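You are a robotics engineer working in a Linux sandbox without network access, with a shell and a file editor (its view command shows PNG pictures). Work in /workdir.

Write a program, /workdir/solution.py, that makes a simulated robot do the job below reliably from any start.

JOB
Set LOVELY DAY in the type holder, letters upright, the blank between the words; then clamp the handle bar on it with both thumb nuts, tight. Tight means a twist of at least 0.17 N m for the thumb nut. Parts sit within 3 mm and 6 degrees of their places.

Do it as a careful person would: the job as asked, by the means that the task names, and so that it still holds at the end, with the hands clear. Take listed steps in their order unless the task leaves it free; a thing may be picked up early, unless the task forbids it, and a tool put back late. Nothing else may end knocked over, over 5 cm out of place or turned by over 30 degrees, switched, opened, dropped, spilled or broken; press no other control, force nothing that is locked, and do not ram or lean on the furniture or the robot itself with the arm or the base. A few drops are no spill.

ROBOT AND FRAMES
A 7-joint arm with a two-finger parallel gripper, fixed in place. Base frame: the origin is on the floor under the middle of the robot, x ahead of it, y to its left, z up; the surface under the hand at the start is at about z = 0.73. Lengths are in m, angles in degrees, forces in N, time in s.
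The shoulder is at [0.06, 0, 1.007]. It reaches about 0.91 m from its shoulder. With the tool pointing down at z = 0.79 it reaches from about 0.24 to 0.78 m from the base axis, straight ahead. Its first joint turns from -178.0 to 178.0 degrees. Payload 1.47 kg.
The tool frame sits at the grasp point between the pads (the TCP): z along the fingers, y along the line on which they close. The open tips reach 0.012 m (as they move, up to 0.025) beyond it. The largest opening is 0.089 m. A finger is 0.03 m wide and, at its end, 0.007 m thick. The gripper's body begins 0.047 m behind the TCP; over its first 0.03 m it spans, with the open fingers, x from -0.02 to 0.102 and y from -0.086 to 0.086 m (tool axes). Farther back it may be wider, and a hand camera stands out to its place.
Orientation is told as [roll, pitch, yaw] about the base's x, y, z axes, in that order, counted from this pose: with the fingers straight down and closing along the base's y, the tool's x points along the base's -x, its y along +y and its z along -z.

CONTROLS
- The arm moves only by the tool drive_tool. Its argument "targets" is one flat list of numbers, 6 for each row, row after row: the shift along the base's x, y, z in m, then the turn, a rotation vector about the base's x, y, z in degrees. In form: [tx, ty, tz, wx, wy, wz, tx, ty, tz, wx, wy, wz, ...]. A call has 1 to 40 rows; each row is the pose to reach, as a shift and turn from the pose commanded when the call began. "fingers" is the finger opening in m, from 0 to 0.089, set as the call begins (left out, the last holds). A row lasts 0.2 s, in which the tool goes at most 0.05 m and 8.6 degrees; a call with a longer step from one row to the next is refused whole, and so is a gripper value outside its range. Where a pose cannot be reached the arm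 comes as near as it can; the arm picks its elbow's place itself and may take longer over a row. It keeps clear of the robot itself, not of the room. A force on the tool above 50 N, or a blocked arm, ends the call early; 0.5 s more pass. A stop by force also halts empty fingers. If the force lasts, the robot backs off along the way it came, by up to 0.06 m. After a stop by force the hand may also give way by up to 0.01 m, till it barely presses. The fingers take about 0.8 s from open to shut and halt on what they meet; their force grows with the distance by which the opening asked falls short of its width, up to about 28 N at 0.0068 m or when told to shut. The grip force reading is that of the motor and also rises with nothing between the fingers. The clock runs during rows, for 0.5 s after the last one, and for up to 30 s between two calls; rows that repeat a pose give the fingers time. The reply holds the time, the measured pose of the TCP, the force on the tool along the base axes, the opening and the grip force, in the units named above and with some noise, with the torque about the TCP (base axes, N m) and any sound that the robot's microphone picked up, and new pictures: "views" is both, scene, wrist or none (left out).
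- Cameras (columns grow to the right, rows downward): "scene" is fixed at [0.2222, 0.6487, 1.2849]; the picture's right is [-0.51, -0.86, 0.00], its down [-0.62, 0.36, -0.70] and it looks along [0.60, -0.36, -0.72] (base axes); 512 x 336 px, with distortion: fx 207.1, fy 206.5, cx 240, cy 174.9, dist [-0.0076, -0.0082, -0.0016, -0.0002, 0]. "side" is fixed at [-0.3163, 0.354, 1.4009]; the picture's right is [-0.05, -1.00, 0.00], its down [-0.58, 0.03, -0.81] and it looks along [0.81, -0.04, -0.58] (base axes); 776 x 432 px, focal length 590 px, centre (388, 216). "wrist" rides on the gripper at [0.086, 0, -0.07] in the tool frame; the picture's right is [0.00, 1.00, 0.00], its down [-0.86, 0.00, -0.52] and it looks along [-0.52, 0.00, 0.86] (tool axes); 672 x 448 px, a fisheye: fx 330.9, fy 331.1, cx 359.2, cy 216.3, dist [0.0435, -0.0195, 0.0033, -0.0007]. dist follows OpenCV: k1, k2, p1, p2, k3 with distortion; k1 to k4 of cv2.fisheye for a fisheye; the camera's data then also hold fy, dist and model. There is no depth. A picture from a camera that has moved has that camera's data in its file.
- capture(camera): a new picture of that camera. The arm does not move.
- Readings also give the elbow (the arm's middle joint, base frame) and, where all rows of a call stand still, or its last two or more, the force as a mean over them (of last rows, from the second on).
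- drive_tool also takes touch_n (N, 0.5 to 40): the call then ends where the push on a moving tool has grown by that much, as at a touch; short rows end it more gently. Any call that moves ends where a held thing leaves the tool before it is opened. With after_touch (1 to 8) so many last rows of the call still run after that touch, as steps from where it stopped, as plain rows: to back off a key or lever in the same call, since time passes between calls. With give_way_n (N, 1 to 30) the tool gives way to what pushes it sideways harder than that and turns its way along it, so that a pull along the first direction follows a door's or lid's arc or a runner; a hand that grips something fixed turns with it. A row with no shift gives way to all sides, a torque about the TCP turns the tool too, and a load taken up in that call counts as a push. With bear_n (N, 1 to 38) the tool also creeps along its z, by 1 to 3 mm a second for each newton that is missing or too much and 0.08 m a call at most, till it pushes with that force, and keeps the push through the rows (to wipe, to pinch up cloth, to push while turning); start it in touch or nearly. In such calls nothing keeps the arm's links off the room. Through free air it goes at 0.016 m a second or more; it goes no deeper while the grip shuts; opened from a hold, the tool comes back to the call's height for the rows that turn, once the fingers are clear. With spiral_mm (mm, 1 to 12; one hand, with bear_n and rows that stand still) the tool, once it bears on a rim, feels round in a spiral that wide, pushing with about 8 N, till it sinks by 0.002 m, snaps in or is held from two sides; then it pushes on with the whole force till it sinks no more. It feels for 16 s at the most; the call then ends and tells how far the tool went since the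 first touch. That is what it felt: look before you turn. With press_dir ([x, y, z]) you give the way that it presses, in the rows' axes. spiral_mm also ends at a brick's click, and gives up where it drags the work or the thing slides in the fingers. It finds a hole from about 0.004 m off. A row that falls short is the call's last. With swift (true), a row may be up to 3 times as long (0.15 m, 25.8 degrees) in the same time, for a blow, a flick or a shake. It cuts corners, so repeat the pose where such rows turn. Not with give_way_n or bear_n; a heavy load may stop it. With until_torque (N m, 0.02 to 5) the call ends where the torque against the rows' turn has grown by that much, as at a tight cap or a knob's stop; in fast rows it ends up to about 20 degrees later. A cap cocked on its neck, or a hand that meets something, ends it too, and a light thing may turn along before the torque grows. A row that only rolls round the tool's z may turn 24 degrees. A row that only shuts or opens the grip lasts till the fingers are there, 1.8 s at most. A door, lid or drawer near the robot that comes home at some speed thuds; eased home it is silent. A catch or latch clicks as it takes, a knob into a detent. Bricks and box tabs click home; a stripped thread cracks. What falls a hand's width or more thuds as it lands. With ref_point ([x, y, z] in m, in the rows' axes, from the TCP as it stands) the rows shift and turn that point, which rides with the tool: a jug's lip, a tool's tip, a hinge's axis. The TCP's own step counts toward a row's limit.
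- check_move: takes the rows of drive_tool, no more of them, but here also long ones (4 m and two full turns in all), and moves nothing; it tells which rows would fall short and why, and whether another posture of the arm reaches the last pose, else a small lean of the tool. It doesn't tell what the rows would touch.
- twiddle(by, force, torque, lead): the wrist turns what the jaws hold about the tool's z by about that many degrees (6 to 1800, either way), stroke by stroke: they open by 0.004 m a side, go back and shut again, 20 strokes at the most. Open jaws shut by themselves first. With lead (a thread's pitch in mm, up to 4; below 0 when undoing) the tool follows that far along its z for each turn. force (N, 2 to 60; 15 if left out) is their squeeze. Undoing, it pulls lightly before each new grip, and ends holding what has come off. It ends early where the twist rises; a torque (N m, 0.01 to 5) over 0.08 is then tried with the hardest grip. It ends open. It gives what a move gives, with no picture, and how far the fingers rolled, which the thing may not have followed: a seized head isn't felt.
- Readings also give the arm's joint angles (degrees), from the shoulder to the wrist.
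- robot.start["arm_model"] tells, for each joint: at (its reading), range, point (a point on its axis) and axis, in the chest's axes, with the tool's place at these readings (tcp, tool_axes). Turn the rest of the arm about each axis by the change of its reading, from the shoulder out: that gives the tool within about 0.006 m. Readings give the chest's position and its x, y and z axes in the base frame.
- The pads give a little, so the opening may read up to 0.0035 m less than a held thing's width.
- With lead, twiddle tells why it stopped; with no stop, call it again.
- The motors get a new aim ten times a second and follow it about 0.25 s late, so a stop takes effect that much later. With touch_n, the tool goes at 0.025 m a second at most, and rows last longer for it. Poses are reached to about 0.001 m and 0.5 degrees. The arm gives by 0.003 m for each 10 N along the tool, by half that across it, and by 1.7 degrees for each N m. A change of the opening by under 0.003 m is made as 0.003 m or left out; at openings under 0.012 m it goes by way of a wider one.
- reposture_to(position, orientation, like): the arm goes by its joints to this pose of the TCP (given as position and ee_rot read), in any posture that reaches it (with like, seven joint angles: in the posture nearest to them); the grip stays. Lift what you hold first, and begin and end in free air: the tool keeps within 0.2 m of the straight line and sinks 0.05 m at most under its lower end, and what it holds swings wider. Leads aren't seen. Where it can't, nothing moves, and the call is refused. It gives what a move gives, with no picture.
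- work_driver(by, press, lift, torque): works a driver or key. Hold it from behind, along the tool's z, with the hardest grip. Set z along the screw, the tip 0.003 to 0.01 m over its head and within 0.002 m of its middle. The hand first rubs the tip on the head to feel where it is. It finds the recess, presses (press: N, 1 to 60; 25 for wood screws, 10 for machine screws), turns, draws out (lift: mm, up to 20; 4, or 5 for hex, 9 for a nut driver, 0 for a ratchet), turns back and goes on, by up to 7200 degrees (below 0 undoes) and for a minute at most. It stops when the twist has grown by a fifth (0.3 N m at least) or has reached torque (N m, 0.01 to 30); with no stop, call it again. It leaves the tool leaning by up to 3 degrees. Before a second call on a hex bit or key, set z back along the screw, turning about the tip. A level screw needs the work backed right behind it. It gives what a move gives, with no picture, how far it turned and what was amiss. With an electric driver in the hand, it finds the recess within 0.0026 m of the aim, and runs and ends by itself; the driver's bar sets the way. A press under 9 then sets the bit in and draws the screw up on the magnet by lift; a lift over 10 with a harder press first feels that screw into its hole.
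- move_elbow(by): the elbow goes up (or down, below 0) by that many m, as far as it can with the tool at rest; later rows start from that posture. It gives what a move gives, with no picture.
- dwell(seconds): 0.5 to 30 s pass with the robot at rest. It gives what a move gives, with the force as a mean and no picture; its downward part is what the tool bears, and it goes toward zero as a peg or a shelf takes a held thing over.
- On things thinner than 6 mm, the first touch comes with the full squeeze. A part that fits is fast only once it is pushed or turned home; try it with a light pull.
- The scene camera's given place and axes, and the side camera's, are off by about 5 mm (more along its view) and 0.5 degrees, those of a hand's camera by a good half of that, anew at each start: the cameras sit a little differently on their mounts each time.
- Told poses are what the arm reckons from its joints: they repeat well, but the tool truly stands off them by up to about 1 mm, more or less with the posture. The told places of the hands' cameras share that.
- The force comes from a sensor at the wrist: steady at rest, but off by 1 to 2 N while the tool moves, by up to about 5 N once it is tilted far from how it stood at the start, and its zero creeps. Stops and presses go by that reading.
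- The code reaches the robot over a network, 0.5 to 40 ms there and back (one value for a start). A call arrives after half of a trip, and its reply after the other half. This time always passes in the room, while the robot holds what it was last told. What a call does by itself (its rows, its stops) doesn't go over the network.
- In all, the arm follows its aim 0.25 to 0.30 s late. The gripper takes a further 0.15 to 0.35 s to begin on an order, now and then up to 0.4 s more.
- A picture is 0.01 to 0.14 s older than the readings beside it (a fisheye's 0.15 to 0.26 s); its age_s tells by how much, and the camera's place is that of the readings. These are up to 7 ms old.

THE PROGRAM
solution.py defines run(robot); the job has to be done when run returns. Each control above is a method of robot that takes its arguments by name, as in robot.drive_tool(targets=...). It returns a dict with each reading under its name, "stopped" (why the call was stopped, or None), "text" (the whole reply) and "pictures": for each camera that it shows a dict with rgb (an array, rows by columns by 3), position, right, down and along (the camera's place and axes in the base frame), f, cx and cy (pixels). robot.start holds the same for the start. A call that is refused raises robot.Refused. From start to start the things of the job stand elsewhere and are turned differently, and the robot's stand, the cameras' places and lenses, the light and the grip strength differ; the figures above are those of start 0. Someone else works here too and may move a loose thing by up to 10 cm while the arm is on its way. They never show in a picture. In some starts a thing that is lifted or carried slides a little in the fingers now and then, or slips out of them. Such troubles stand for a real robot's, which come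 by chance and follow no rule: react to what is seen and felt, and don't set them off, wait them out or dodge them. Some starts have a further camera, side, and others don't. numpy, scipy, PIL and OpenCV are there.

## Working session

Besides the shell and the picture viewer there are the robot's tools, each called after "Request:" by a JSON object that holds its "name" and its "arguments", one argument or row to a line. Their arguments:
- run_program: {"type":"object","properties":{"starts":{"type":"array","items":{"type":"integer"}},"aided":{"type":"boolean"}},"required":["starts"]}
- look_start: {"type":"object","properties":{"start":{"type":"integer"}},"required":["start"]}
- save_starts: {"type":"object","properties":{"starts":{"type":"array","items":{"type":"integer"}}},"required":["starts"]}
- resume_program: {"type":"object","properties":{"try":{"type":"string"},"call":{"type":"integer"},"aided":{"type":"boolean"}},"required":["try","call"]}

Start 0 reads:
clock: 0.0
position: [0.3742, 0.1155, 1.0794]
ee_rot: [-0.2, 0.1, 0.0]
contact_force: [0.0, 0.0, 0.0]
moment: [0.0, 0.0, 0.0]
width: 0.0888
grip_force: 0.1
joint angles: [69.5, -36.3, -34.9, 123.7, -19.9, 87.7, -138.9]
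elbow: [0.0399, -0.141, 1.2688]
chest position: [0.0, -0.0, 1.0068]
chest axes: [[1.0, 0.0, 0.0], [0.0, 1.0, 0.0], [0.0, 0.0, 1.0]]
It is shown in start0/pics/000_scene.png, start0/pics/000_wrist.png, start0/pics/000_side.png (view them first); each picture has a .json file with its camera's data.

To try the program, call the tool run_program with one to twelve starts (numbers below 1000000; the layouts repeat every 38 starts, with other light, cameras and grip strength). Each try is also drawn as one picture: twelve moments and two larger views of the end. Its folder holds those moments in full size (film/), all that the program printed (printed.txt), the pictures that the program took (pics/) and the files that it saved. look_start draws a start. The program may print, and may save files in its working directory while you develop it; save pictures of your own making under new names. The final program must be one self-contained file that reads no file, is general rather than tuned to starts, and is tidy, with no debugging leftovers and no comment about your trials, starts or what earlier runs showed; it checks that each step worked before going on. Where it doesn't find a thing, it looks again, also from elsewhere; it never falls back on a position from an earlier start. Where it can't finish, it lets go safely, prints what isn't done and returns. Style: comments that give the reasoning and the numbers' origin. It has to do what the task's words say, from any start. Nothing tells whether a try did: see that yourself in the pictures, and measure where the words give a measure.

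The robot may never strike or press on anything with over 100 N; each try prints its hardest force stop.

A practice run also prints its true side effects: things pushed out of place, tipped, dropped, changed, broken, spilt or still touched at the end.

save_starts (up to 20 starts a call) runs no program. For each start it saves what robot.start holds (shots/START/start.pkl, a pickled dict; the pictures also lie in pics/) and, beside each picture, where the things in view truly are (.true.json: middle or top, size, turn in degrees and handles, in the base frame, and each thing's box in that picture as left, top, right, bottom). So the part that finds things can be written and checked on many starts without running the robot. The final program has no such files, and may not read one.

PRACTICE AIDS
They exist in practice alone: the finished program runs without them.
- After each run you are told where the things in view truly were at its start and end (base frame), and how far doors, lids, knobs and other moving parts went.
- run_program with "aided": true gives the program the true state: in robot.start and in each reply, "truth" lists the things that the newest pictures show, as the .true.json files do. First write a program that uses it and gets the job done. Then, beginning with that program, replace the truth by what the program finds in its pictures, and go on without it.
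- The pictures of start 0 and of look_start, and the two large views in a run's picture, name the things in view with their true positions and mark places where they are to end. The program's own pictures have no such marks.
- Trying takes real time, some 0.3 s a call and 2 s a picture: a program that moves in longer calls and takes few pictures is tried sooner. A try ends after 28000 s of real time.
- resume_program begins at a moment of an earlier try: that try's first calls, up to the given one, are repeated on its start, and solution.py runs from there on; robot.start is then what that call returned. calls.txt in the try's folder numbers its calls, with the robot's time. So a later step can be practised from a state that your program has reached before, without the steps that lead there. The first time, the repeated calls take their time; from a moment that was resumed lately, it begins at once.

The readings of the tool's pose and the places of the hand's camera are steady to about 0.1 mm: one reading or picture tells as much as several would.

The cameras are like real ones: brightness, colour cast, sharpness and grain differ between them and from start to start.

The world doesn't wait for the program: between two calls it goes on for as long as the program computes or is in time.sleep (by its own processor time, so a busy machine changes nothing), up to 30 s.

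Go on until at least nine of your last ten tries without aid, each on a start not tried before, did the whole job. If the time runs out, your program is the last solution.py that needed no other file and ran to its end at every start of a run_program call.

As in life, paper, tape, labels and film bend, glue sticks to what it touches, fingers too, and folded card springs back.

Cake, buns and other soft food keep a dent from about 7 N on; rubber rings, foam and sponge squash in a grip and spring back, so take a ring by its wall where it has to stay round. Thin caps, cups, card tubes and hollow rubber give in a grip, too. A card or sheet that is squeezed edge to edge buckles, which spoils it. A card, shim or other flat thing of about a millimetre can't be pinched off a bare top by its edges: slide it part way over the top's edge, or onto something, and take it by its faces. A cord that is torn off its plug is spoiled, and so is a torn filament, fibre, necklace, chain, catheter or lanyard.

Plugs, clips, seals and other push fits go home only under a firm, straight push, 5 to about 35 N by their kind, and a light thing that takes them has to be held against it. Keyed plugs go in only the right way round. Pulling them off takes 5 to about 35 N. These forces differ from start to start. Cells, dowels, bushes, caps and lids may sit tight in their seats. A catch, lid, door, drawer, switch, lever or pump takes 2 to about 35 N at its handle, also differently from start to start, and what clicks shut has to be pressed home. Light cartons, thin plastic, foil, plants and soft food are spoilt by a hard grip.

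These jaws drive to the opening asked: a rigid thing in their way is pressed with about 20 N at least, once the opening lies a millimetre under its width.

```bash
cd /workdir; ls -laR . | head -50; cat start0/pics/*.json; nproc; python3 -c "import cv2, scipy, numpy; print(cv2.__version__, scipy.__version__, numpy.__version__)"
```

```text
.:
total 16
drwxr-xr-x  4 agent agent 4096 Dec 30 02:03 .
drwxr-xr-x 22 root  root  4096 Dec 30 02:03 ..
drwxr-xr-x  2 agent agent 4096 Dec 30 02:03 pics
drwxr-xr-x  3 agent agent 4096 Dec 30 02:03 start0

./pics:
total 8
drwxr-xr-x 2 agent agent 4096 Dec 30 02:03 .
drwxr-xr-x 4 agent agent 4096 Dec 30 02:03 ..

./start0:
total 12
drwxr-xr-x 3 agent agent 4096 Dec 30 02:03 .
drwxr-xr-x 4 agent agent 4096 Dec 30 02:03 ..
drwxr-xr-x 2 agent agent 4096 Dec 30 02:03 pics

./start0/pics:
total 1056
drwxr-xr-x 2 agent agent   4096 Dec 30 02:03 .
drwxr-xr-x 3 agent agent   4096 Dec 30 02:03 ..
-rw-r--r-- 1 agent agent    279 Jan  1  1970 000_scene.json
-rw-r--r-- 1 agent agent 244891 Jan  1  1970 000_scene.png
-rw-r--r-- 1 agent agent    198 Jan  1  1970 000_side.json
-rw-r--r-- 1 agent agent 406580 Jan  1  1970 000_side.png
-rw-r--r-- 1 agent agent    274 Jan  1  1970 000_wrist.json
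-rw-r--r-- 1 agent agent 403408 Jan  1  1970 000_wrist.png
{"position": [0.2222, 0.6487, 1.2849], "right": [-0.5085, -0.861, 0.0], "down": [-0.6161, 0.3639, -0.6986], "along": [0.6015, -0.3552, -0.7156], "f": 207.1, "cx": 240.0, "cy": 174.9, "fy": 206.5, "dist": [-0.0076, -0.0082, -0.0016, -0.0002, 0], "model": "radial", "age_s": 0.082}{"position": [-0.3163, 0.354, 1.4009], "right": [-0.0451, -0.999, 0.0], "down": [-0.5821, 0.0263, -0.8127], "along": [0.8118, -0.0366, -0.5827], "f": 589.9, "cx": 388.0, "cy": 216.0, "age_s": 0.079}{"position": [0.2877, 0.1159, 1.1498], "right": [-0.0006, 1.0, -0.0037], "down": [0.8572, 0.0023, 0.5148], "along": [0.5148, -0.0028, -0.8572], "f": 330.9, "cx": 359.2, "cy": 216.3, "fy": 331.1, "dist": [0.0435, -0.0195, 0.0033, -0.0007], "model": "fisheye", "age_s": 0.253}2
4.12.0 1.16.1 2.3.5
```

View /workdir/start0/pics/000_scene.png

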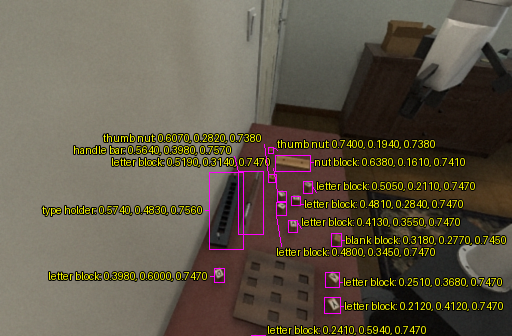

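View /workdir/start0/pics/000_wrist.png

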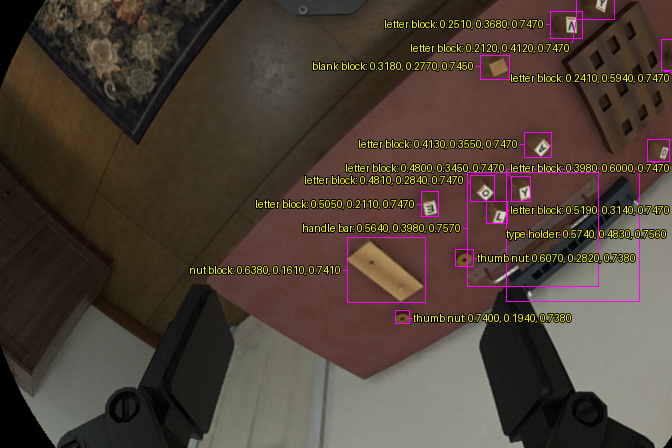

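View /workdir/start0/pics/000_side.png

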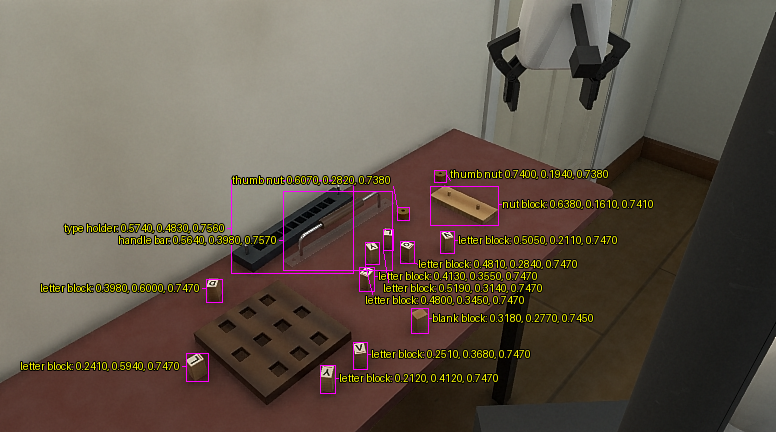

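Request:
{"name": "save_starts", "arguments": {
  "starts": [0,1,2,3,4,5,6,7,8,9,10,11,12,13,14,15,16,17,18,19]
}}

```text
shots/0: start.pkl, pics/000_scene.true.json, pics/000_wrist.true.json, pics/000_side.true.json
shots/1: start.pkl, pics/000_scene.true.json, pics/000_wrist.true.json, pics/000_side.true.json
shots/2: start.pkl, pics/000_scene.true.json, pics/000_wrist.true.json, pics/000_side.true.json
shots/3: start.pkl, pics/000_scene.true.json, pics/000_wrist.true.json, pics/000_side.true.json
shots/4: start.pkl, pics/000_scene.true.json, pics/000_wrist.true.json, pics/000_side.true.json
shots/5: start.pkl, pics/000_scene.true.json, pics/000_wrist.true.json, pics/000_side.true.json
shots/6: start.pkl, pics/000_scene.true.json, pics/000_wrist.true.json, pics/000_side.true.json
shots/7: start.pkl, pics/000_scene.true.json, pics/000_wrist.true.json, pics/000_side.true.json
shots/8: start.pkl, pics/000_scene.true.json, pics/000_wrist.true.json, pics/000_side.true.json
shots/9: start.pkl, pics/000_scene.true.json, pics/000_wrist.true.json, pics/000_side.true.json
shots/10: start.pkl, pics/000_scene.true.json, pics/000_wrist.true.json, pics/000_side.true.json
shots/11: start.pkl, pics/000_scene.true.json, pics/000_wrist.true.json, pics/000_side.true.json
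shots/12: start.pkl, pics/000_scene.true.json, pics/000_wrist.true.json, pics/000_side.true.json
shots/13: start.pkl, pics/000_scene.true.json, pics/000_wrist.true.json, pics/000_side.true.json
shots/14: start.pkl, pics/000_scene.true.json, pics/000_wrist.true.json, pics/000_side.true.json
shots/15: start.pkl, pics/000_scene.true.json, pics/000_wrist.true.json, pics/000_side.true.json
shots/16: start.pkl, pics/000_scene.true.json, pics/000_wrist.true.json, pics/000_side.true.json
shots/17: start.pkl, pics/000_scene.true.json, pics/000_wrist.true.json, pics/000_side.true.json
shots/18: start.pkl, pics/000_scene.true.json, pics/000_wrist.true.json, pics/000_side.true.json
shots/19: start.pkl, pics/000_scene.true.json, pics/000_wrist.true.json, pics/000_side.true.json
```

Request:
{"name": "save_starts", "arguments": {
  "starts": [20,21,22,23,24,25,26,27,28,29,30,31,32,33,34,35,36,37]
}}

```text
shots/20: start.pkl, pics/000_scene.true.json, pics/000_wrist.true.json, pics/000_side.true.json
shots/21: start.pkl, pics/000_scene.true.json, pics/000_wrist.true.json, pics/000_side.true.json
shots/22: start.pkl, pics/000_scene.true.json, pics/000_wrist.true.json, pics/000_side.true.json
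shots/23: start.pkl, pics/000_scene.true.json, pics/000_wrist.true.json, pics/000_side.true.json
shots/24: start.pkl, pics/000_scene.true.json, pics/000_wrist.true.json, pics/000_side.true.json
shots/25: start.pkl, pics/000_scene.true.json, pics/000_wrist.true.json, pics/000_side.true.json
shots/26: start.pkl, pics/000_scene.true.json, pics/000_wrist.true.json, pics/000_side.true.json
shots/27: start.pkl, pics/000_scene.true.json, pics/000_wrist.true.json, pics/000_side.true.json
shots/28: start.pkl, pics/000_scene.true.json, pics/000_wrist.true.json, pics/000_side.true.json
shots/29: start.pkl, pics/000_scene.true.json, pics/000_wrist.true.json, pics/000_side.true.json
shots/30: start.pkl, pics/000_scene.true.json, pics/000_wrist.true.json, pics/000_side.true.json
shots/31: start.pkl, pics/000_scene.true.json, pics/000_wrist.true.json, pics/000_side.true.json
shots/32: start.pkl, pics/000_scene.true.json, pics/000_wrist.true.json, pics/000_side.true.json
shots/33: start.pkl, pics/000_scene.true.json, pics/000_wrist.true.json, pics/000_side.true.json
shots/34: start.pkl, pics/000_scene.true.json, pics/000_wrist.true.json, pics/000_side.true.json
shots/35: start.pkl, pics/000_scene.true.json, pics/000_wrist.true.json, pics/000_side.true.json
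shots/36: start.pkl, pics/000_scene.true.json, pics/000_wrist.true.json, pics/000_side.true.json
shots/37: start.pkl, pics/000_scene.true.json, pics/000_wrist.true.json, pics/000_side.true.json
```

```bash
cd /workdir; ls shots/0 shots/0/pics; python3 -c "
import json,pickle
d=json.load(open('shots/0/pics/000_side.true.json'))
for x in (d if isinstance(d,list) else d.items()): print(x)
s=pickle.load(open('shots/0/start.pkl','rb'))
for k,v in s.items():
    if k!='pictures': print(k,v)
for k,v in s['pictures'].items():
    print(k,{a:b for a,b in v.items() if a!='rgb'})
"
```

```text
shots/0:
pics
start.pkl

shots/0/pics:
000_scene.json
000_scene.png
000_scene.true.json
000_side.json
000_side.png
000_side.true.json
000_wrist.json
000_wrist.png
000_wrist.true.json
('time_s', 0.0)
('things', [{'name': 'type holder', 'centre': [0.574, 0.483, 0.756], 'size': [0.264, 0.052, 0.052], 'yaw': 140.0, 'tilt': 0, 'foot_top_z': [0.73, 0.782], 'box': [231, 180, 353, 273]}, {'name': 'letter block', 'centre': [0.413, 0.355, 0.747], 'size': [0.016, 0.02, 0.034], 'yaw': -124.0, 'tilt': 0, 'foot_top_z': [0.73, 0.763], 'box': [359, 267, 374, 291]}, {'name': 'letter block', 'centre': [0.212, 0.412, 0.747], 'size': [0.016, 0.02, 0.034], 'yaw': 81.0, 'tilt': 0, 'foot_top_z': [0.73, 0.763], 'box': [320, 365, 335, 393]}, {'name': 'letter block', 'centre': [0.505, 0.211, 0.747], 'size': [0.016, 0.02, 0.034], 'yaw': -73.0, 'tilt': 0, 'foot_top_z': [0.73, 0.763], 'box': [440, 231, 454, 253]}, {'name': 'blank block', 'centre': [0.318, 0.277, 0.745], 'size': [0.016, 0.02, 0.03], 'yaw': 30.0, 'tilt': 0, 'foot_top_z': [0.73, 0.76], 'box': [411, 308, 428, 333]}, {'name': 'letter block', 'centre': [0.519, 0.314, 0.747], 'size': [0.016, 0.02, 0.034], 'yaw': 82.0, 'tilt': 0, 'foot_top_z': [0.73, 0.763], 'box':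 [383, 229, 393, 250]}, {'name': 'letter block', 'centre': [0.398, 0.6, 0.747], 'size': [0.016, 0.02, 0.034], 'yaw': 88.0, 'tilt': 0, 'foot_top_z': [0.73, 0.763], 'box': [206, 279, 222, 302]}, {'name': 'letter block', 'centre': [0.481, 0.284, 0.747], 'size': [0.016, 0.02, 0.034], 'yaw': -37.0, 'tilt': 0, 'foot_top_z': [0.73, 0.763], 'box': [400, 241, 414, 263]}, {'name': 'letter block', 'centre': [0.48, 0.345, 0.747], 'size': [0.016, 0.02, 0.034], 'yaw': 113.0, 'tilt': 0, 'foot_top_z': [0.73, 0.763], 'box': [365, 242, 379, 264]}, {'name': 'letter block', 'centre': [0.251, 0.368, 0.747], 'size': [0.016, 0.02, 0.034], 'yaw': -81.0, 'tilt': 0, 'foot_top_z': [0.73, 0.763], 'box': [353, 342, 367, 369]}, {'name': 'letter block', 'centre': [0.241, 0.594, 0.747], 'size': [0.016, 0.02, 0.034], 'yaw': 40.0, 'tilt': 0, 'foot_top_z': [0.73, 0.763], 'box': [186, 353, 208, 381]}, {'name': 'handle bar', 'centre': [0.564, 0.398, 0.757], 'size': [0.264, 0.026, 0.055], 'yaw': -45.0, 'tilt': 0, 'foot_top_z': [0.73, 0.785], 'box': [283, 191, 392, 270]}, {'name': 'thumb nut', 'centre': [0.74, 0.194, 0.738], 'size': [0.025, 0.025, 0.017], 'yaw': -135.0, 'tilt': 0, 'foot_top_z': [0.73, 0.747], 'box': [434, 170, 446, 182]}, {'name': 'thumb nut', 'centre': [0.607, 0.282, 0.738], 'size': [0.025, 0.025, 0.017], 'yaw': 85.0, 'tilt': 0, 'foot_top_z': [0.73, 0.747], 'box': [397, 207, 409, 220]}, {'name': 'nut block', 'centre': [0.638, 0.161, 0.741], 'size': [0.05, 0.13, 0.022], 'yaw': -45.0, 'tilt': 0, 'foot_top_z': [0.73, 0.752], 'box': [430, 186, 498, 225]}])
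stopped None
text clock: 0.0
position: [0.3742, 0.1155, 1.0794]
ee_rot: [-0.2, 0.1, 0.0]
contact_force: [0.0, 0.0, 0.0]
moment: [0.0, 0.0, 0.0]
width: 0.0888
grip_force: 0.1
joint angles: [69.5, -36.3, -34.9, 123.7, -19.9, 87.7, -138.9]
elbow: [0.0399, -0.141, 1.2688]
chest position: [0.0, -0.0, 1.0068]
chest axes: [[1.0, 0.0, 0.0], [0.0, 1.0, 0.0], [0.0, 0.0, 1.0]]
clock 0.0
position [0.3742, 0.1155, 1.0794]
ee_rot [-0.2, 0.1, 0.0]
contact_force [0.0, 0.0, 0.0]
moment [0.0, 0.0, 0.0]
width 0.0888
grip_force 0.1
joint angles [69.5, -36.3, -34.9, 123.7, -19.9, 87.7, -138.9]
elbow [0.0399, -0.141, 1.2688]
chest position [0.0, -0.0, 1.0068]
chest axes [[1.0, 0.0, 0.0], [0.0, 1.0, 0.0], [0.0, 0.0, 1.0]]
arm_model {'at': [69.52, -36.34, -34.91, 123.72, -19.91, 87.69, -138.93], 'range': [[-175.0, 175.0], [-116.0, 118.0], [-175.0, 175.0], [-3.0, 181.0], [-175.0, 175.0], [-95.0, 178.0], [-175.0, 175.0]], 'point': [[0.06, 0.0, 0.0], [0.06, 0.0, 0.0], [-0.0007, -0.1627, 0.236], [0.0395, -0.1407, 0.2615], [0.3172, 0.0663, 0.3196], [0.3172, 0.0663, 0.3196], [0.3743, 0.116, 0.2224]], 'axis': [[0.0, 0.0, 1.0], [-0.9368, 0.3499, 0.0], [-0.2073, -0.5552, 0.8055], [-0.6069, 0.7188, 0.3392], [0.7533, 0.6563, -0.043], [-0.657, 0.7539, -0.0011], [-0.0014, -0.0027, -1.0]], 'slides': [False, False, False, False, False, False, False], 'tcp': [0.3741, 0.1156, 0.0726], 'tool_axes': [[-1.0, 0.0, 0.0014], [0.0, 1.0, -0.0027], [-0.0014, -0.0027, -1.0]]}
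scene {'position': array([0.2222, 0.6487, 1.2849]), 'right': array([-0.5085, -0.861 ,  0.    ]), 'down': array([-0.6161,  0.3639, -0.6986]), 'along': array([ 0.6015, -0.3552, -0.7156]), 'f': 207.1, 'cx': 240.0, 'cy': 174.9, 'fy': 206.5, 'dist': array([-0.0076, -0.0082, -0.0016, -0.0002,  0.    ]), 'model': 'radial', 'age_s': 0.082}
wrist {'position': array([0.2877, 0.1159, 1.1498]), 'right': array([-6.0e-04,  1.0e+00, -3.7e-03]), 'down': array([0.8572, 0.0023, 0.5148]), 'along': array([ 0.5148, -0.0028, -0.8572]), 'f': 330.9, 'cx': 359.2, 'cy': 216.3, 'fy': 331.1, 'dist': array([ 0.0435, -0.0195,  0.0033, -0.0007]), 'model': 'fisheye', 'age_s': 0.253}
side {'position': array([-0.3163,  0.354 ,  1.4009]), 'right': array([-0.0451, -0.999 ,  0.    ]), 'down': array([-0.5821,  0.0263, -0.8127]), 'along': array([ 0.8118, -0.0366, -0.5827]), 'f': 589.9, 'cx': 388.0, 'cy': 216.0, 'age_s': 0.079}
```

```bash
cd /workdir; cat > lay.py <<'E'
import json,pickle,numpy as np
for s in range(38):
    st=pickle.load(open(f'shots/{s}/start.pkl','rb'))
    T={}
    for c in ['side','scene','wrist']:
        try: d=json.load(open(f'shots/{s}/pics/000_{c}.true.json'))
        except: continue
        for t in d['things']: T[(t['name'],tuple(t['centre']))]=t
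    T=list(T.values())
    json.dump(T,open(f'shots/{s}/all.json','w'))
    g=lambda n:[t for t in T if t['name']==n]
    L=np.array([t['centre'] for t in T])
    r=np.hypot(L[:,0]-.06,L[:,1])
    h=g('type holder')[0]; b=g('handle bar')[0]
    print(s,list(st['pictures']),st['position'],st['ee_rot'],'H',h['centre'],h['yaw'],'B',b['centre'][:2],b['yaw'],len(g('letter block')),len(g('blank block')),len(g('thumb nut')),set(t['name'] for t in T)-{'type holder','letter block','blank block','thumb nut','handle bar','nut block'},'r %.2f %.2f'%(r.min(),r.max()), set(t['tilt'] for t in T), st['chest position'])
E
python3 lay.py
```

```text
0 ['scene', 'wrist', 'side'] [0.3742, 0.1155, 1.0794] [-0.2, 0.1, 0.0] H [0.574, 0.483, 0.756] 140.0 B [0.564, 0.398] -45.0 9 1 2 set() r 0.38 0.71 {0} [0.0, -0.0, 1.0068]
1 ['scene', 'wrist', 'side'] [0.393, 0.1334, 1.0809] [-0.1, 0.0, -0.1] H [0.562, 0.221, 0.756] -45.0 B [0.74, 0.215] 141.0 9 1 2 {'type rest'} r 0.35 0.80 {0} [-0.0, -0.0001, 1.0068]
2 ['scene', 'wrist', 'side'] [0.11, 0.3949, 1.0629] [0.0, 0.0, -0.1] H [0.553, 0.246, 0.756] -45.0 B [0.634, 0.376] -22.0 9 1 2 {'tall trunk card', 'type rest'} r 0.36 0.77 {0, 1} [-0.0001, 0.0, 1.007]Traceback (most recent call last):
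  File "/workdir/lay.py", line 15, in <module>
    print(s,list(st['pictures']),st['position'],st['ee_rot'],'H',h['centre'],h['yaw'],'B',b['centre'][:2],b['yaw'],len(g('letter block')),len(g('blank block')),len(g('thumb nut')),set(t['name'] for t in T)-{'type holder','letter block','blank block','thumb nut','handle bar','nut block'},'r %.2f %.2f'%(r.min(),r.max()), set(t['tilt'] for t in T), st['chest position'])
                                                                                                                                                                                                                                                                                                                                 ~~~^^^^^^^^^^^^^^^^^^^^^^
  File "/workdir/lay.py", line 15, in <genexpr>
    print(s,list(st['pictures']),st['position'],st['ee_rot'],'H',h['centre'],h['yaw'],'B',b['centre'][:2],b['yaw'],len(g('letter block')),len(g('blank block')),len(g('thumb nut')),set(t['name'] for t in T)-{'type holder','letter block','blank block','thumb nut','handle bar','nut block'},'r %.2f %.2f'%(r.min(),r.max()), set(t['tilt'] for t in T), st['chest position'])
                                                                                                                                                                                                                                                                                                                                     ~^^^^^^^^
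KeyError: 'tilt'
```

Request:
{"name": "look_start", "arguments": {
  "start": 1
}}

```text
clock: 0.0
position: [0.393, 0.1334, 1.0809]
ee_rot: [-0.1, 0.0, -0.1]
contact_force: [0.0, 0.0, 0.0]
moment: [0.0, 0.0, 0.0]
width: 0.0888
grip_force: 0.0
joint angles: [74.5, -32.3, -38.9, 120.0, -19.7, 86.5, -138.5]
elbow: [0.0591, -0.1259, 1.2759]
chest position: [-0.0, -0.0001, 1.0068]
chest axes: [[1.0, 0.0, 0.0], [0.0, 1.0, 0.0], [0.0, 0.0, 1.0]]
pictures: runs/003_start1/pics/000_scene.png, runs/003_start1/pics/000_wrist.png, runs/003_start1/pics/000_side.png
```

```bash
cd /workdir; sed -i "s/set(t\['tilt'\] for t in T), st\['chest position'\]/set(t.get('tilt') for t in T)/" lay.py; python3 lay.py; python3 -c "
import json
for s in (1,2,3):
  for t in json.load(open(f'shots/{s}/all.json')): 
    if 'block' not in t['name']: print(t)"
```

```text
0 ['scene', 'wrist', 'side'] [0.3742, 0.1155, 1.0794] [-0.2, 0.1, 0.0] H [0.574, 0.483, 0.756] 140.0 B [0.564, 0.398] -45.0 9 1 2 set() r 0.38 0.71 {0}
1 ['scene', 'wrist', 'side'] [0.393, 0.1334, 1.0809] [-0.1, 0.0, -0.1] H [0.562, 0.221, 0.756] -45.0 B [0.74, 0.215] 141.0 9 1 2 {'type rest'} r 0.35 0.80 {0}
2 ['scene', 'wrist', 'side'] [0.11, 0.3949, 1.0629] [0.0, 0.0, -0.1] H [0.553, 0.246, 0.756] -45.0 B [0.634, 0.376] -22.0 9 1 2 {'tall trunk card', 'type rest'} r 0.36 0.77 {0, 1}
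3 ['scene', 'wrist', 'side'] [0.4711, -0.2512, 0.9775] [0.0, 0.0, 0.0] H [0.418, -0.138, 0.756] 129.0 B [0.624, -0.194] -94.0 9 1 2 {'light switch rocker'} r 0.28 0.83 {0, None}
4 ['scene', 'wrist', 'side'] [0.4609, 0.2413, 1.0252] [-0.3, 0.0, 0.0] H [0.384, 0.346, 0.756] 5.0 B [0.267, 0.575] 177.0 9 1 2 set() r 0.32 0.69 {0}
5 ['scene', 'wrist', 'side'] [0.185, 0.3421, 1.0117] [0.1, -0.1, 0.0] H [0.555, 0.334, 0.756] -44.0 B [0.654, 0.405] -44.0 9 1 2 {'type rest'} r 0.45 0.78 {0}
6 ['scene', 'wrist', 'side'] [0.4563, -0.0804, 0.9764] [0.0, 0.0, 0.1] H [0.513, 0.209, 0.756] -46.0 B [0.544, 0.334] -42.0 9 1 2 set() r 0.30 0.67 {0}
7 ['scene', 'wrist', 'side'] [0.4666, -0.2599, 0.9789] [-0.1, 0.0, 0.1] H [0.386, -0.116, 0.756] -42.0 B [0.63, -0.165] 95.0 9 1 2 {'light switch rocker'} r 0.27 0.83 {0, 90, None}
8 ['scene', 'wrist', 'side'] [0.2869, 0.2529, 1.0044] [0.0, 0.0, 0.1] H [0.238, 0.374, 0.756] 133.0 B [0.593, 0.391] -42.0 9 1 2 {'type rest'} r 0.41 0.72 {0}
9 ['scene', 'wrist', 'side'] [0.3799, 0.3213, 0.9932] [0.0, 0.0, 0.0] H [0.374, 0.36, 0.756] 45.0 B [0.655, 0.309] -41.0 9 1 2 {'type rest'} r 0.37 0.70 {0}
10 ['scene', 'wrist', 'side'] [0.4669, 0.1091, 0.9747] [0.0, 0.1, -0.1] H [0.487, 0.305, 0.756] -94.0 B [0.673, 0.351] 134.0 9 1 2 set() r 0.42 0.76 {0, 90}
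11 ['scene', 'wrist', 'side'] [0.2693, 0.3855, 1.079] [0.0, 0.0, 0.0] H [0.469, 0.233, 0.756] -49.0 B [0.576, 0.374] -24.0 9 1 2 {'type rest'} r 0.35 0.66 {0}
12 ['scene', 'wrist', 'side'] [0.4818, 0.0184, 1.0379] [-0.1, 0.0, -0.1] H [0.473, 0.344, 0.756] 132.0 B [0.742, 0.218] 141.0 9 1 2 set() r 0.42 0.72 {0}
13 ['scene', 'wrist', 'side'] [0.4509, -0.1069, 0.9813] [0.0, 0.0, 0.1] H [0.553, 0.316, 0.756] -45.0 B [0.552, 0.523] -56.0 9 1 2 set() r 0.42 0.78 {0, 90}
14 ['scene', 'wrist', 'side'] [0.1973, 0.4825, 1.0574] [0.1, 0.0, 0.0] H [0.622, 0.233, 0.756] -51.0 B [0.539, 0.475] 129.0 9 1 2 {'tall trunk card', 'type rest'} r 0.40 0.74 {0, 1, 90}
15 ['scene', 'wrist', 'side'] [0.4716, 0.0184, 1.036] [0.0, 0.0, 0.0] H [0.509, 0.248, 0.756] -45.0 B [0.649, 0.3] -47.0 9 1 2 set() r 0.38 0.72 {0, 90}
16 ['scene', 'wrist', 'side'] [0.0807, 0.3816, 1.0119] [0.0, 0.0, 0.0] H [0.359, 0.339, 0.756] -93.0 B [0.543, 0.425] -45.0 9 1 2 {'type rest'} r 0.42 0.73 {0}
17 ['scene', 'wrist', 'side'] [0.4358, 0.0181, 1.0117] [0.0, -0.1, 0.0] H [0.552, 0.137, 0.756] -172.0 B [0.654, 0.332] -32.0 9 1 2 set() r 0.36 0.73 {0}
18 ['scene', 'wrist', 'side'] [0.414, 0.1814, 1.0746] [0.0, 0.0, 0.1] H [0.521, 0.223, 0.756] -48.0 B [0.595, 0.249] -46.0 9 1 2 {'type rest'} r 0.33 0.70 {0}
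19 ['scene', 'wrist', 'side'] [0.2316, 0.3971, 1.0105] [0.0, 0.0, 0.0] H [0.539, 0.25, 0.756] -42.0 B [0.75, 0.227] 135.0 9 1 2 {'type rest'} r 0.37 0.73 {0}
20 ['scene', 'wrist', 'side'] [0.4896, -0.0247, 1.032] [0.0, 0.0, 0.0] H [0.439, -0.14, 0.756] -97.0 B [0.548, -0.104] -89.0 9 1 2 {'type rest'} r 0.24 0.59 {0, 90}
21 ['scene', 'wrist', 'side'] [0.2079, 0.4212, 1.0039] [0.0, 0.0, 0.1] H [0.41, 0.318, 0.756] 1.0 B [0.579, 0.385] 136.0 9 1 2 {'type rest'} r 0.43 0.74 {0, 90}
22 ['scene', 'wrist', 'side'] [0.2309, 0.461, 1.018] [0.0, 0.0, -0.1] H [0.573, 0.069, 0.756] -159.0 B [0.644, 0.246] -44.0 9 1 2 {'tall trunk card', 'type rest'} r 0.43 0.71 {0, 1}
23 ['scene', 'wrist', 'side'] [0.1918, 0.3605, 1.0413] [0.0, 0.0, 0.0] H [0.589, 0.219, 0.756] -44.0 B [0.655, 0.4] -50.0 9 1 2 {'tall trunk card', 'type rest'} r 0.41 0.72 {0, 1}
24 ['scene', 'wrist', 'side'] [0.4603, -0.0509, 1.0279] [0.0, 0.0, 0.1] H [0.399, -0.146, 0.756] -21.0 B [0.575, -0.095] -90.0 9 1 2 {'type rest'} r 0.28 0.63 {0}
25 ['scene', 'wrist', 'side'] [0.4606, 0.042, 0.9747] [0.0, 0.1, 0.0] H [0.403, 0.298, 0.756] 92.0 B [0.517, 0.408] -43.0 9 1 2 set() r 0.41 0.74 {0, 90}
26 ['scene', 'wrist', 'side'] [0.4575, 0.2733, 1.0396] [0.0, 0.0, -0.1] H [0.547, 0.063, 0.756] -43.0 B [0.571, 0.198] 129.0 9 1 2 {'type rest'} r 0.39 0.75 {0}
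27 ['scene', 'wrist', 'side'] [0.4515, 0.1026, 1.044] [-0.1, -0.1, 0.1] H [0.384, 0.22, 0.756] 144.0 B [0.602, 0.351] -176.0 9 1 2 set() r 0.38 0.71 {0}
28 ['scene', 'wrist', 'side'] [0.4156, 0.1493, 1.0009] [0.0, 0.0, 0.0] H [0.458, -0.107, 0.756] -90.0 B [0.589, -0.02] 96.0 9 1 2 {'type rest'} r 0.25 0.62 {0}
29 ['scene', 'wrist', 'side'] [0.0961, 0.4498, 0.9728] [0.0, 0.0, 0.0] H [0.299, 0.293, 0.756] 130.0 B [0.593, 0.262] -141.0 9 1 2 {'tall trunk card', 'type rest'} r 0.38 0.79 {0, 1}
30 ['scene', 'wrist', 'side'] [0.38, 0.1556, 1.0384] [0.0, 0.0, 0.0] H [0.584, 0.165, 0.756] -51.0 B [0.64, 0.24] -46.0 9 1 2 {'type rest'} r 0.40 0.72 {0, 90}
31 ['scene', 'wrist', 'side'] [0.0395, 0.3723, 1.0245] [0.0, 0.0, 0.0] H [0.475, 0.317, 0.756] -57.0 B [0.695, 0.321] 123.0 9 1 2 {'type rest'} r 0.41 0.78 {0}
32 ['scene', 'wrist', 'side'] [0.2588, 0.44, 1.0604] [0.0, 0.1, 0.1] H [0.523, 0.119, 0.756] -140.0 B [0.595, 0.332] -53.0 9 1 2 {'type rest'} r 0.35 0.69 {0}
33 ['scene', 'wrist', 'side'] [0.479, 0.0612, 1.0276] [-0.1, 0.1, -0.1] H [0.518, 0.352, 0.756] -45.0 B [0.607, 0.434] -45.0 9 1 2 set() r 0.43 0.76 {0, 46}
34 ['scene', 'wrist', 'side'] [0.4253, 0.3226, 1.0384] [0.0, 0.0, 0.0] H [0.412, 0.215, 0.756] 161.0 B [0.529, 0.362] -45.0 9 1 2 {'type rest'} r 0.37 0.68 {0}
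35 ['scene', 'wrist', 'side'] [0.1178, 0.4272, 0.9903] [0.0, 0.0, 0.1] H [0.523, 0.27, 0.756] 30.0 B [0.705, 0.332] -47.0 9 1 2 {'short trunk card', 'tall trunk card'} r 0.43 0.80 {0, 1, 90}
36 ['scene', 'wrist', 'side'] [0.4569, -0.0744, 0.9768] [0.0, 0.0, 0.1] H [0.621, -0.079, 0.756] 136.0 B [0.588, 0.271] 139.0 9 1 2 set() r 0.34 0.67 {0}
37 ['scene', 'wrist', 'side'] [0.1747, -0.3956, 0.999] [0.0, 0.0, 0.1] H [0.415, -0.108, 0.756] 179.0 B [0.58, -0.167] -90.0 9 1 2 set() r 0.29 0.64 {0}
{'name': 'type holder', 'centre': [0.562, 0.221, 0.756], 'size': [0.264, 0.052, 0.052], 'yaw': -45.0, 'tilt': 0, 'foot_top_z': [0.73, 0.782], 'box': [346, 146, 504, 285]}
{'name': 'handle bar', 'centre': [0.74, 0.215, 0.757], 'size': [0.264, 0.026, 0.055], 'yaw': 141.0, 'tilt': 0, 'foot_top_z': [0.73, 0.785], 'box': [355, 253, 466, 349]}
{'name': 'thumb nut', 'centre': [0.853, 0.058, 0.738], 'size': [0.025, 0.025, 0.017], 'yaw': -133.0, 'tilt': 0, 'foot_top_z': [0.73, 0.747], 'box': [317, 339, 330, 352]}
{'name': 'thumb nut', 'centre': [0.602, -0.009, 0.738], 'size': [0.025, 0.025, 0.017], 'yaw': 162.0, 'tilt': 0, 'foot_top_z': [0.73, 0.747], 'box': [260, 235, 277, 252]}
{'name': 'type rest', 'centre': [0.408, 0.391, 0.739], 'size': [0.16, 0.17, 0.018], 'yaw': -45.0, 'tilt': 0, 'foot_top_z': [0.73, 0.748], 'box': [462, 24, 617, 203]}
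{'name': 'type holder', 'centre': [0.553, 0.246, 0.756], 'size': [0.264, 0.052, 0.052], 'yaw': -45.0, 'tilt': 0, 'foot_top_z': [0.73, 0.782], 'box': [242, 304, 343, 389]}
{'name': 'handle bar', 'centre': [0.634, 0.376, 0.757], 'size': [0.264, 0.026, 0.055], 'yaw': -22.0, 'tilt': 0, 'foot_top_z': [0.73, 0.785], 'box': [326, 330, 382, 404]}
{'name': 'thumb nut', 'centre': [0.547, 0.126, 0.738], 'size': [0.025, 0.025, 0.017], 'yaw': 136.0, 'tilt': 0, 'foot_top_z': [0.73, 0.747]}
{'name': 'thumb nut', 'centre': [0.824, 0.106, 0.738], 'size': [0.025, 0.025, 0.017], 'yaw': -174.0, 'tilt': 0, 'foot_top_z': [0.73, 0.747], 'box': [245, 399, 257, 409]}
{'name': 'type rest', 'centre': [0.373, 0.426, 0.739], 'size': [0.16, 0.17, 0.018], 'yaw': -45.0, 'tilt': 0, 'foot_top_z': [0.73, 0.748], 'box': [308, 213, 456, 330]}
{'name': 'tall trunk card', 'centre': [-0.124, 0.678, 0.843], 'size': [0.236, 0.003, 0.205], 'yaw': -45.0, 'tilt': 1, 'foot_top_z': [0.74, 0.945], 'box': [523, -143, 723, 58]}
{'name': 'type holder', 'centre': [0.418, -0.138, 0.756], 'size': [0.264, 0.052, 0.052], 'yaw': 129.0, 'tilt': 0, 'foot_top_z': [0.73, 0.782], 'box': [356, -45, 624, 184]}
{'name': 'handle bar', 'centre': [0.624, -0.194, 0.757], 'size': [0.264, 0.026, 0.055], 'yaw': -94.0, 'tilt': 0, 'foot_top_z': [0.73, 0.785], 'box': [299, 233, 510, 283]}
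{'name': 'thumb nut', 'centre': [0.54, -0.29, 0.738], 'size': [0.025, 0.025, 0.017], 'yaw': -38.0, 'tilt': 0, 'foot_top_z': [0.73, 0.747], 'box': [312, 178, 337, 203]}
{'name': 'thumb nut', 'centre': [0.456, -0.43, 0.738], 'size': [0.025, 0.025, 0.017], 'yaw': 159.0, 'tilt': 0, 'foot_top_z': [0.73, 0.747], 'box': [173, 106, 201, 134]}
{'name': 'light switch rocker', 'centre': [0.686, -0.55, 1.143], 'handles': [[0.687, -0.55, 1.123]], 'moves': 'turns', 'axis': [0.0, -1.0, 0.0], 'pivot': [0.687, -0.55, 1.143], 'now': 7.0, 'shut_open': [-7.0, 7.0]}
```

View /workdir/runs/003_start1/pics/000_wrist.png

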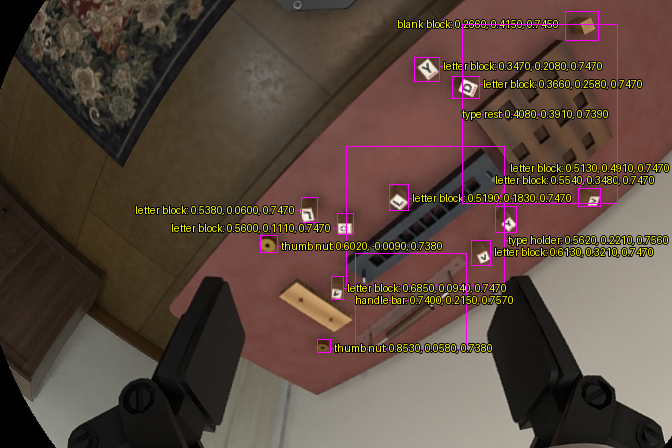

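View /workdir/runs/003_start1/pics/000_side.png

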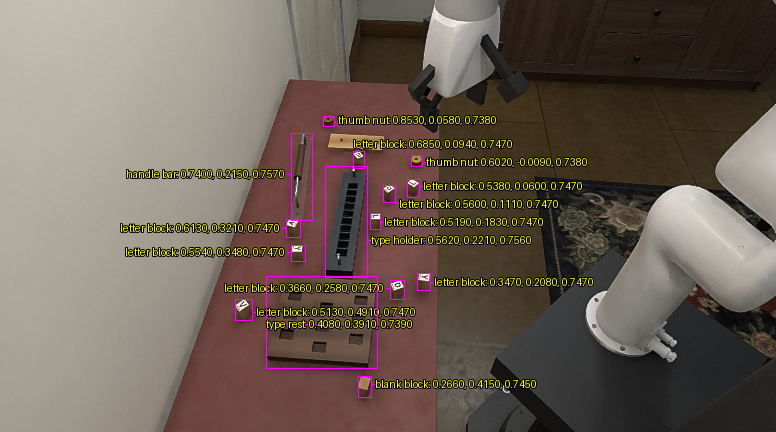

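```bash
cd /workdir; python3 -c "
import json
for s in range(38):
  for t in json.load(open(f'shots/{s}/all.json')): 
    if t.get('tilt',0)>1: print(s,t)
import collections
c=collections.Counter()
for s in range(38):
  for t in json.load(open(f'shots/{s}/all.json')): 
    c[(t['name'],tuple(t.get('size',[])),tuple(t.get('foot_top_z',[])))]+=1
for k in c: print(k,c[k])
"
python3 - <<'E'
import cv2,numpy as np
for k in range(0,38,12):
    ims=[]
    for s in range(k,k+12):
        im=cv2.imread(f'/workdir/shots/{s}/pics/000_wrist.png') if s<38 else np.zeros((448,672,3),np.uint8)
        im=cv2.resize(im,(560,373),interpolation=cv2.INTER_AREA)
        cv2.putText(im,str(s),(5,25),0,0.9,(0,255,255),2); ims.append(im)
    cv2.imwrite(f'/workdir/pics/m{k}.png',np.vstack([np.hstack(ims[i:i+3]) for i in range(0,12,3)]))
E
```

```text
7 {'name': 'letter block', 'centre': [0.297, 0.206, 0.74], 'size': [0.016, 0.02, 0.034], 'yaw': 89.0, 'tilt': 90, 'foot_top_z': [0.73, 0.75], 'box': [698, 16, 723, 57]}
7 {'name': 'letter block', 'centre': [0.35, 0.202, 0.738], 'size': [0.016, 0.02, 0.034], 'yaw': 159.0, 'tilt': 90, 'foot_top_z': [0.73, 0.746], 'box': [692, 51, 725, 97]}
10 {'name': 'thumb nut', 'centre': [0.676, 0.214, 0.742], 'size': [0.025, 0.025, 0.017], 'yaw': -164.0, 'tilt': 90, 'foot_top_z': [0.725, 0.758], 'box': [432, 279, 451, 301]}
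13 {'name': 'letter block', 'centre': [0.32, 0.602, 0.74], 'size': [0.016, 0.02, 0.034], 'yaw': -154.0, 'tilt': 90, 'foot_top_z': [0.73, 0.75]}
14 {'name': 'letter block', 'centre': [0.497, 0.471, 0.738], 'size': [0.016, 0.02, 0.034], 'yaw': 81.0, 'tilt': 90, 'foot_top_z': [0.73, 0.746], 'box': [343, 286, 365, 303]}
15 {'name': 'blank block', 'centre': [0.483, 0.442, 0.74], 'size': [0.016, 0.02, 0.03], 'yaw': -136.0, 'tilt': 90, 'foot_top_z': [0.73, 0.75], 'box': [634, 129, 660, 158]}
20 {'name': 'letter block', 'centre': [0.6, 0.075, 0.738], 'size': [0.016, 0.02, 0.034], 'yaw': -8.0, 'tilt': 90, 'foot_top_z': [0.73, 0.746], 'box': [422, 184, 445, 215]}
21 {'name': 'letter block', 'centre': [0.149, 0.591, 0.74], 'size': [0.016, 0.02, 0.034], 'yaw': 44.0, 'tilt': 90, 'foot_top_z': [0.73, 0.75], 'box': [502, 53, 544, 90]}
25 {'name': 'letter block', 'centre': [0.244, 0.409, 0.74], 'size': [0.016, 0.02, 0.034], 'yaw': -39.0, 'tilt': 90, 'foot_top_z': [0.73, 0.75], 'box': [654, -51, 698, 5]}
30 {'name': 'letter block', 'centre': [0.285, 0.458, 0.738], 'size': [0.016, 0.02, 0.034], 'yaw': 130.0, 'tilt': 90, 'foot_top_z': [0.73, 0.746], 'box': [586, 37, 621, 74]}
33 {'name': 'letter block', 'centre': [0.41, 0.451, 0.747], 'size': [0.016, 0.02, 0.034], 'yaw': -50.0, 'tilt': 46, 'foot_top_z': [0.728, 0.767], 'box': [642, 74, 660, 102]}
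35 {'name': 'letter block', 'centre': [0.315, 0.496, 0.74], 'size': [0.016, 0.02, 0.034], 'yaw': 88.0, 'tilt': 90, 'foot_top_z': [0.73, 0.75], 'box': [401, 261, 417, 289]}
('type holder', (0.264, 0.052, 0.052), (0.73, 0.782)) 38
('letter block', (0.016, 0.02, 0.034), (0.73, 0.763)) 332
('blank block', (0.016, 0.02, 0.03), (0.73, 0.76)) 37
('handle bar', (0.264, 0.026, 0.055), (0.73, 0.785)) 38
('thumb nut', (0.025, 0.025, 0.017), (0.73, 0.747)) 72
('nut block', (0.05, 0.13, 0.022), (0.73, 0.752)) 20
('type rest', (0.16, 0.17, 0.018), (0.73, 0.748)) 22
('tall trunk card', (0.236, 0.003, 0.205), (0.74, 0.945)) 6
('light switch rocker', (), ()) 2
('letter block', (0.016, 0.02, 0.034), (0.73, 0.75)) 5
('letter block', (0.016, 0.02, 0.034), (0.73, 0.746)) 4
('thumb nut', (0.025, 0.025, 0.017), (0.742, 0.759)) 3
('thumb nut', (0.025, 0.025, 0.017), (0.725, 0.758)) 1
('blank block', (0.016, 0.02, 0.03), (0.73, 0.75)) 1
('letter block', (0.016, 0.02, 0.034), (0.728, 0.767)) 1
('short trunk card', (0.236, 0.003, 0.165), (0.74, 0.905)) 1
```

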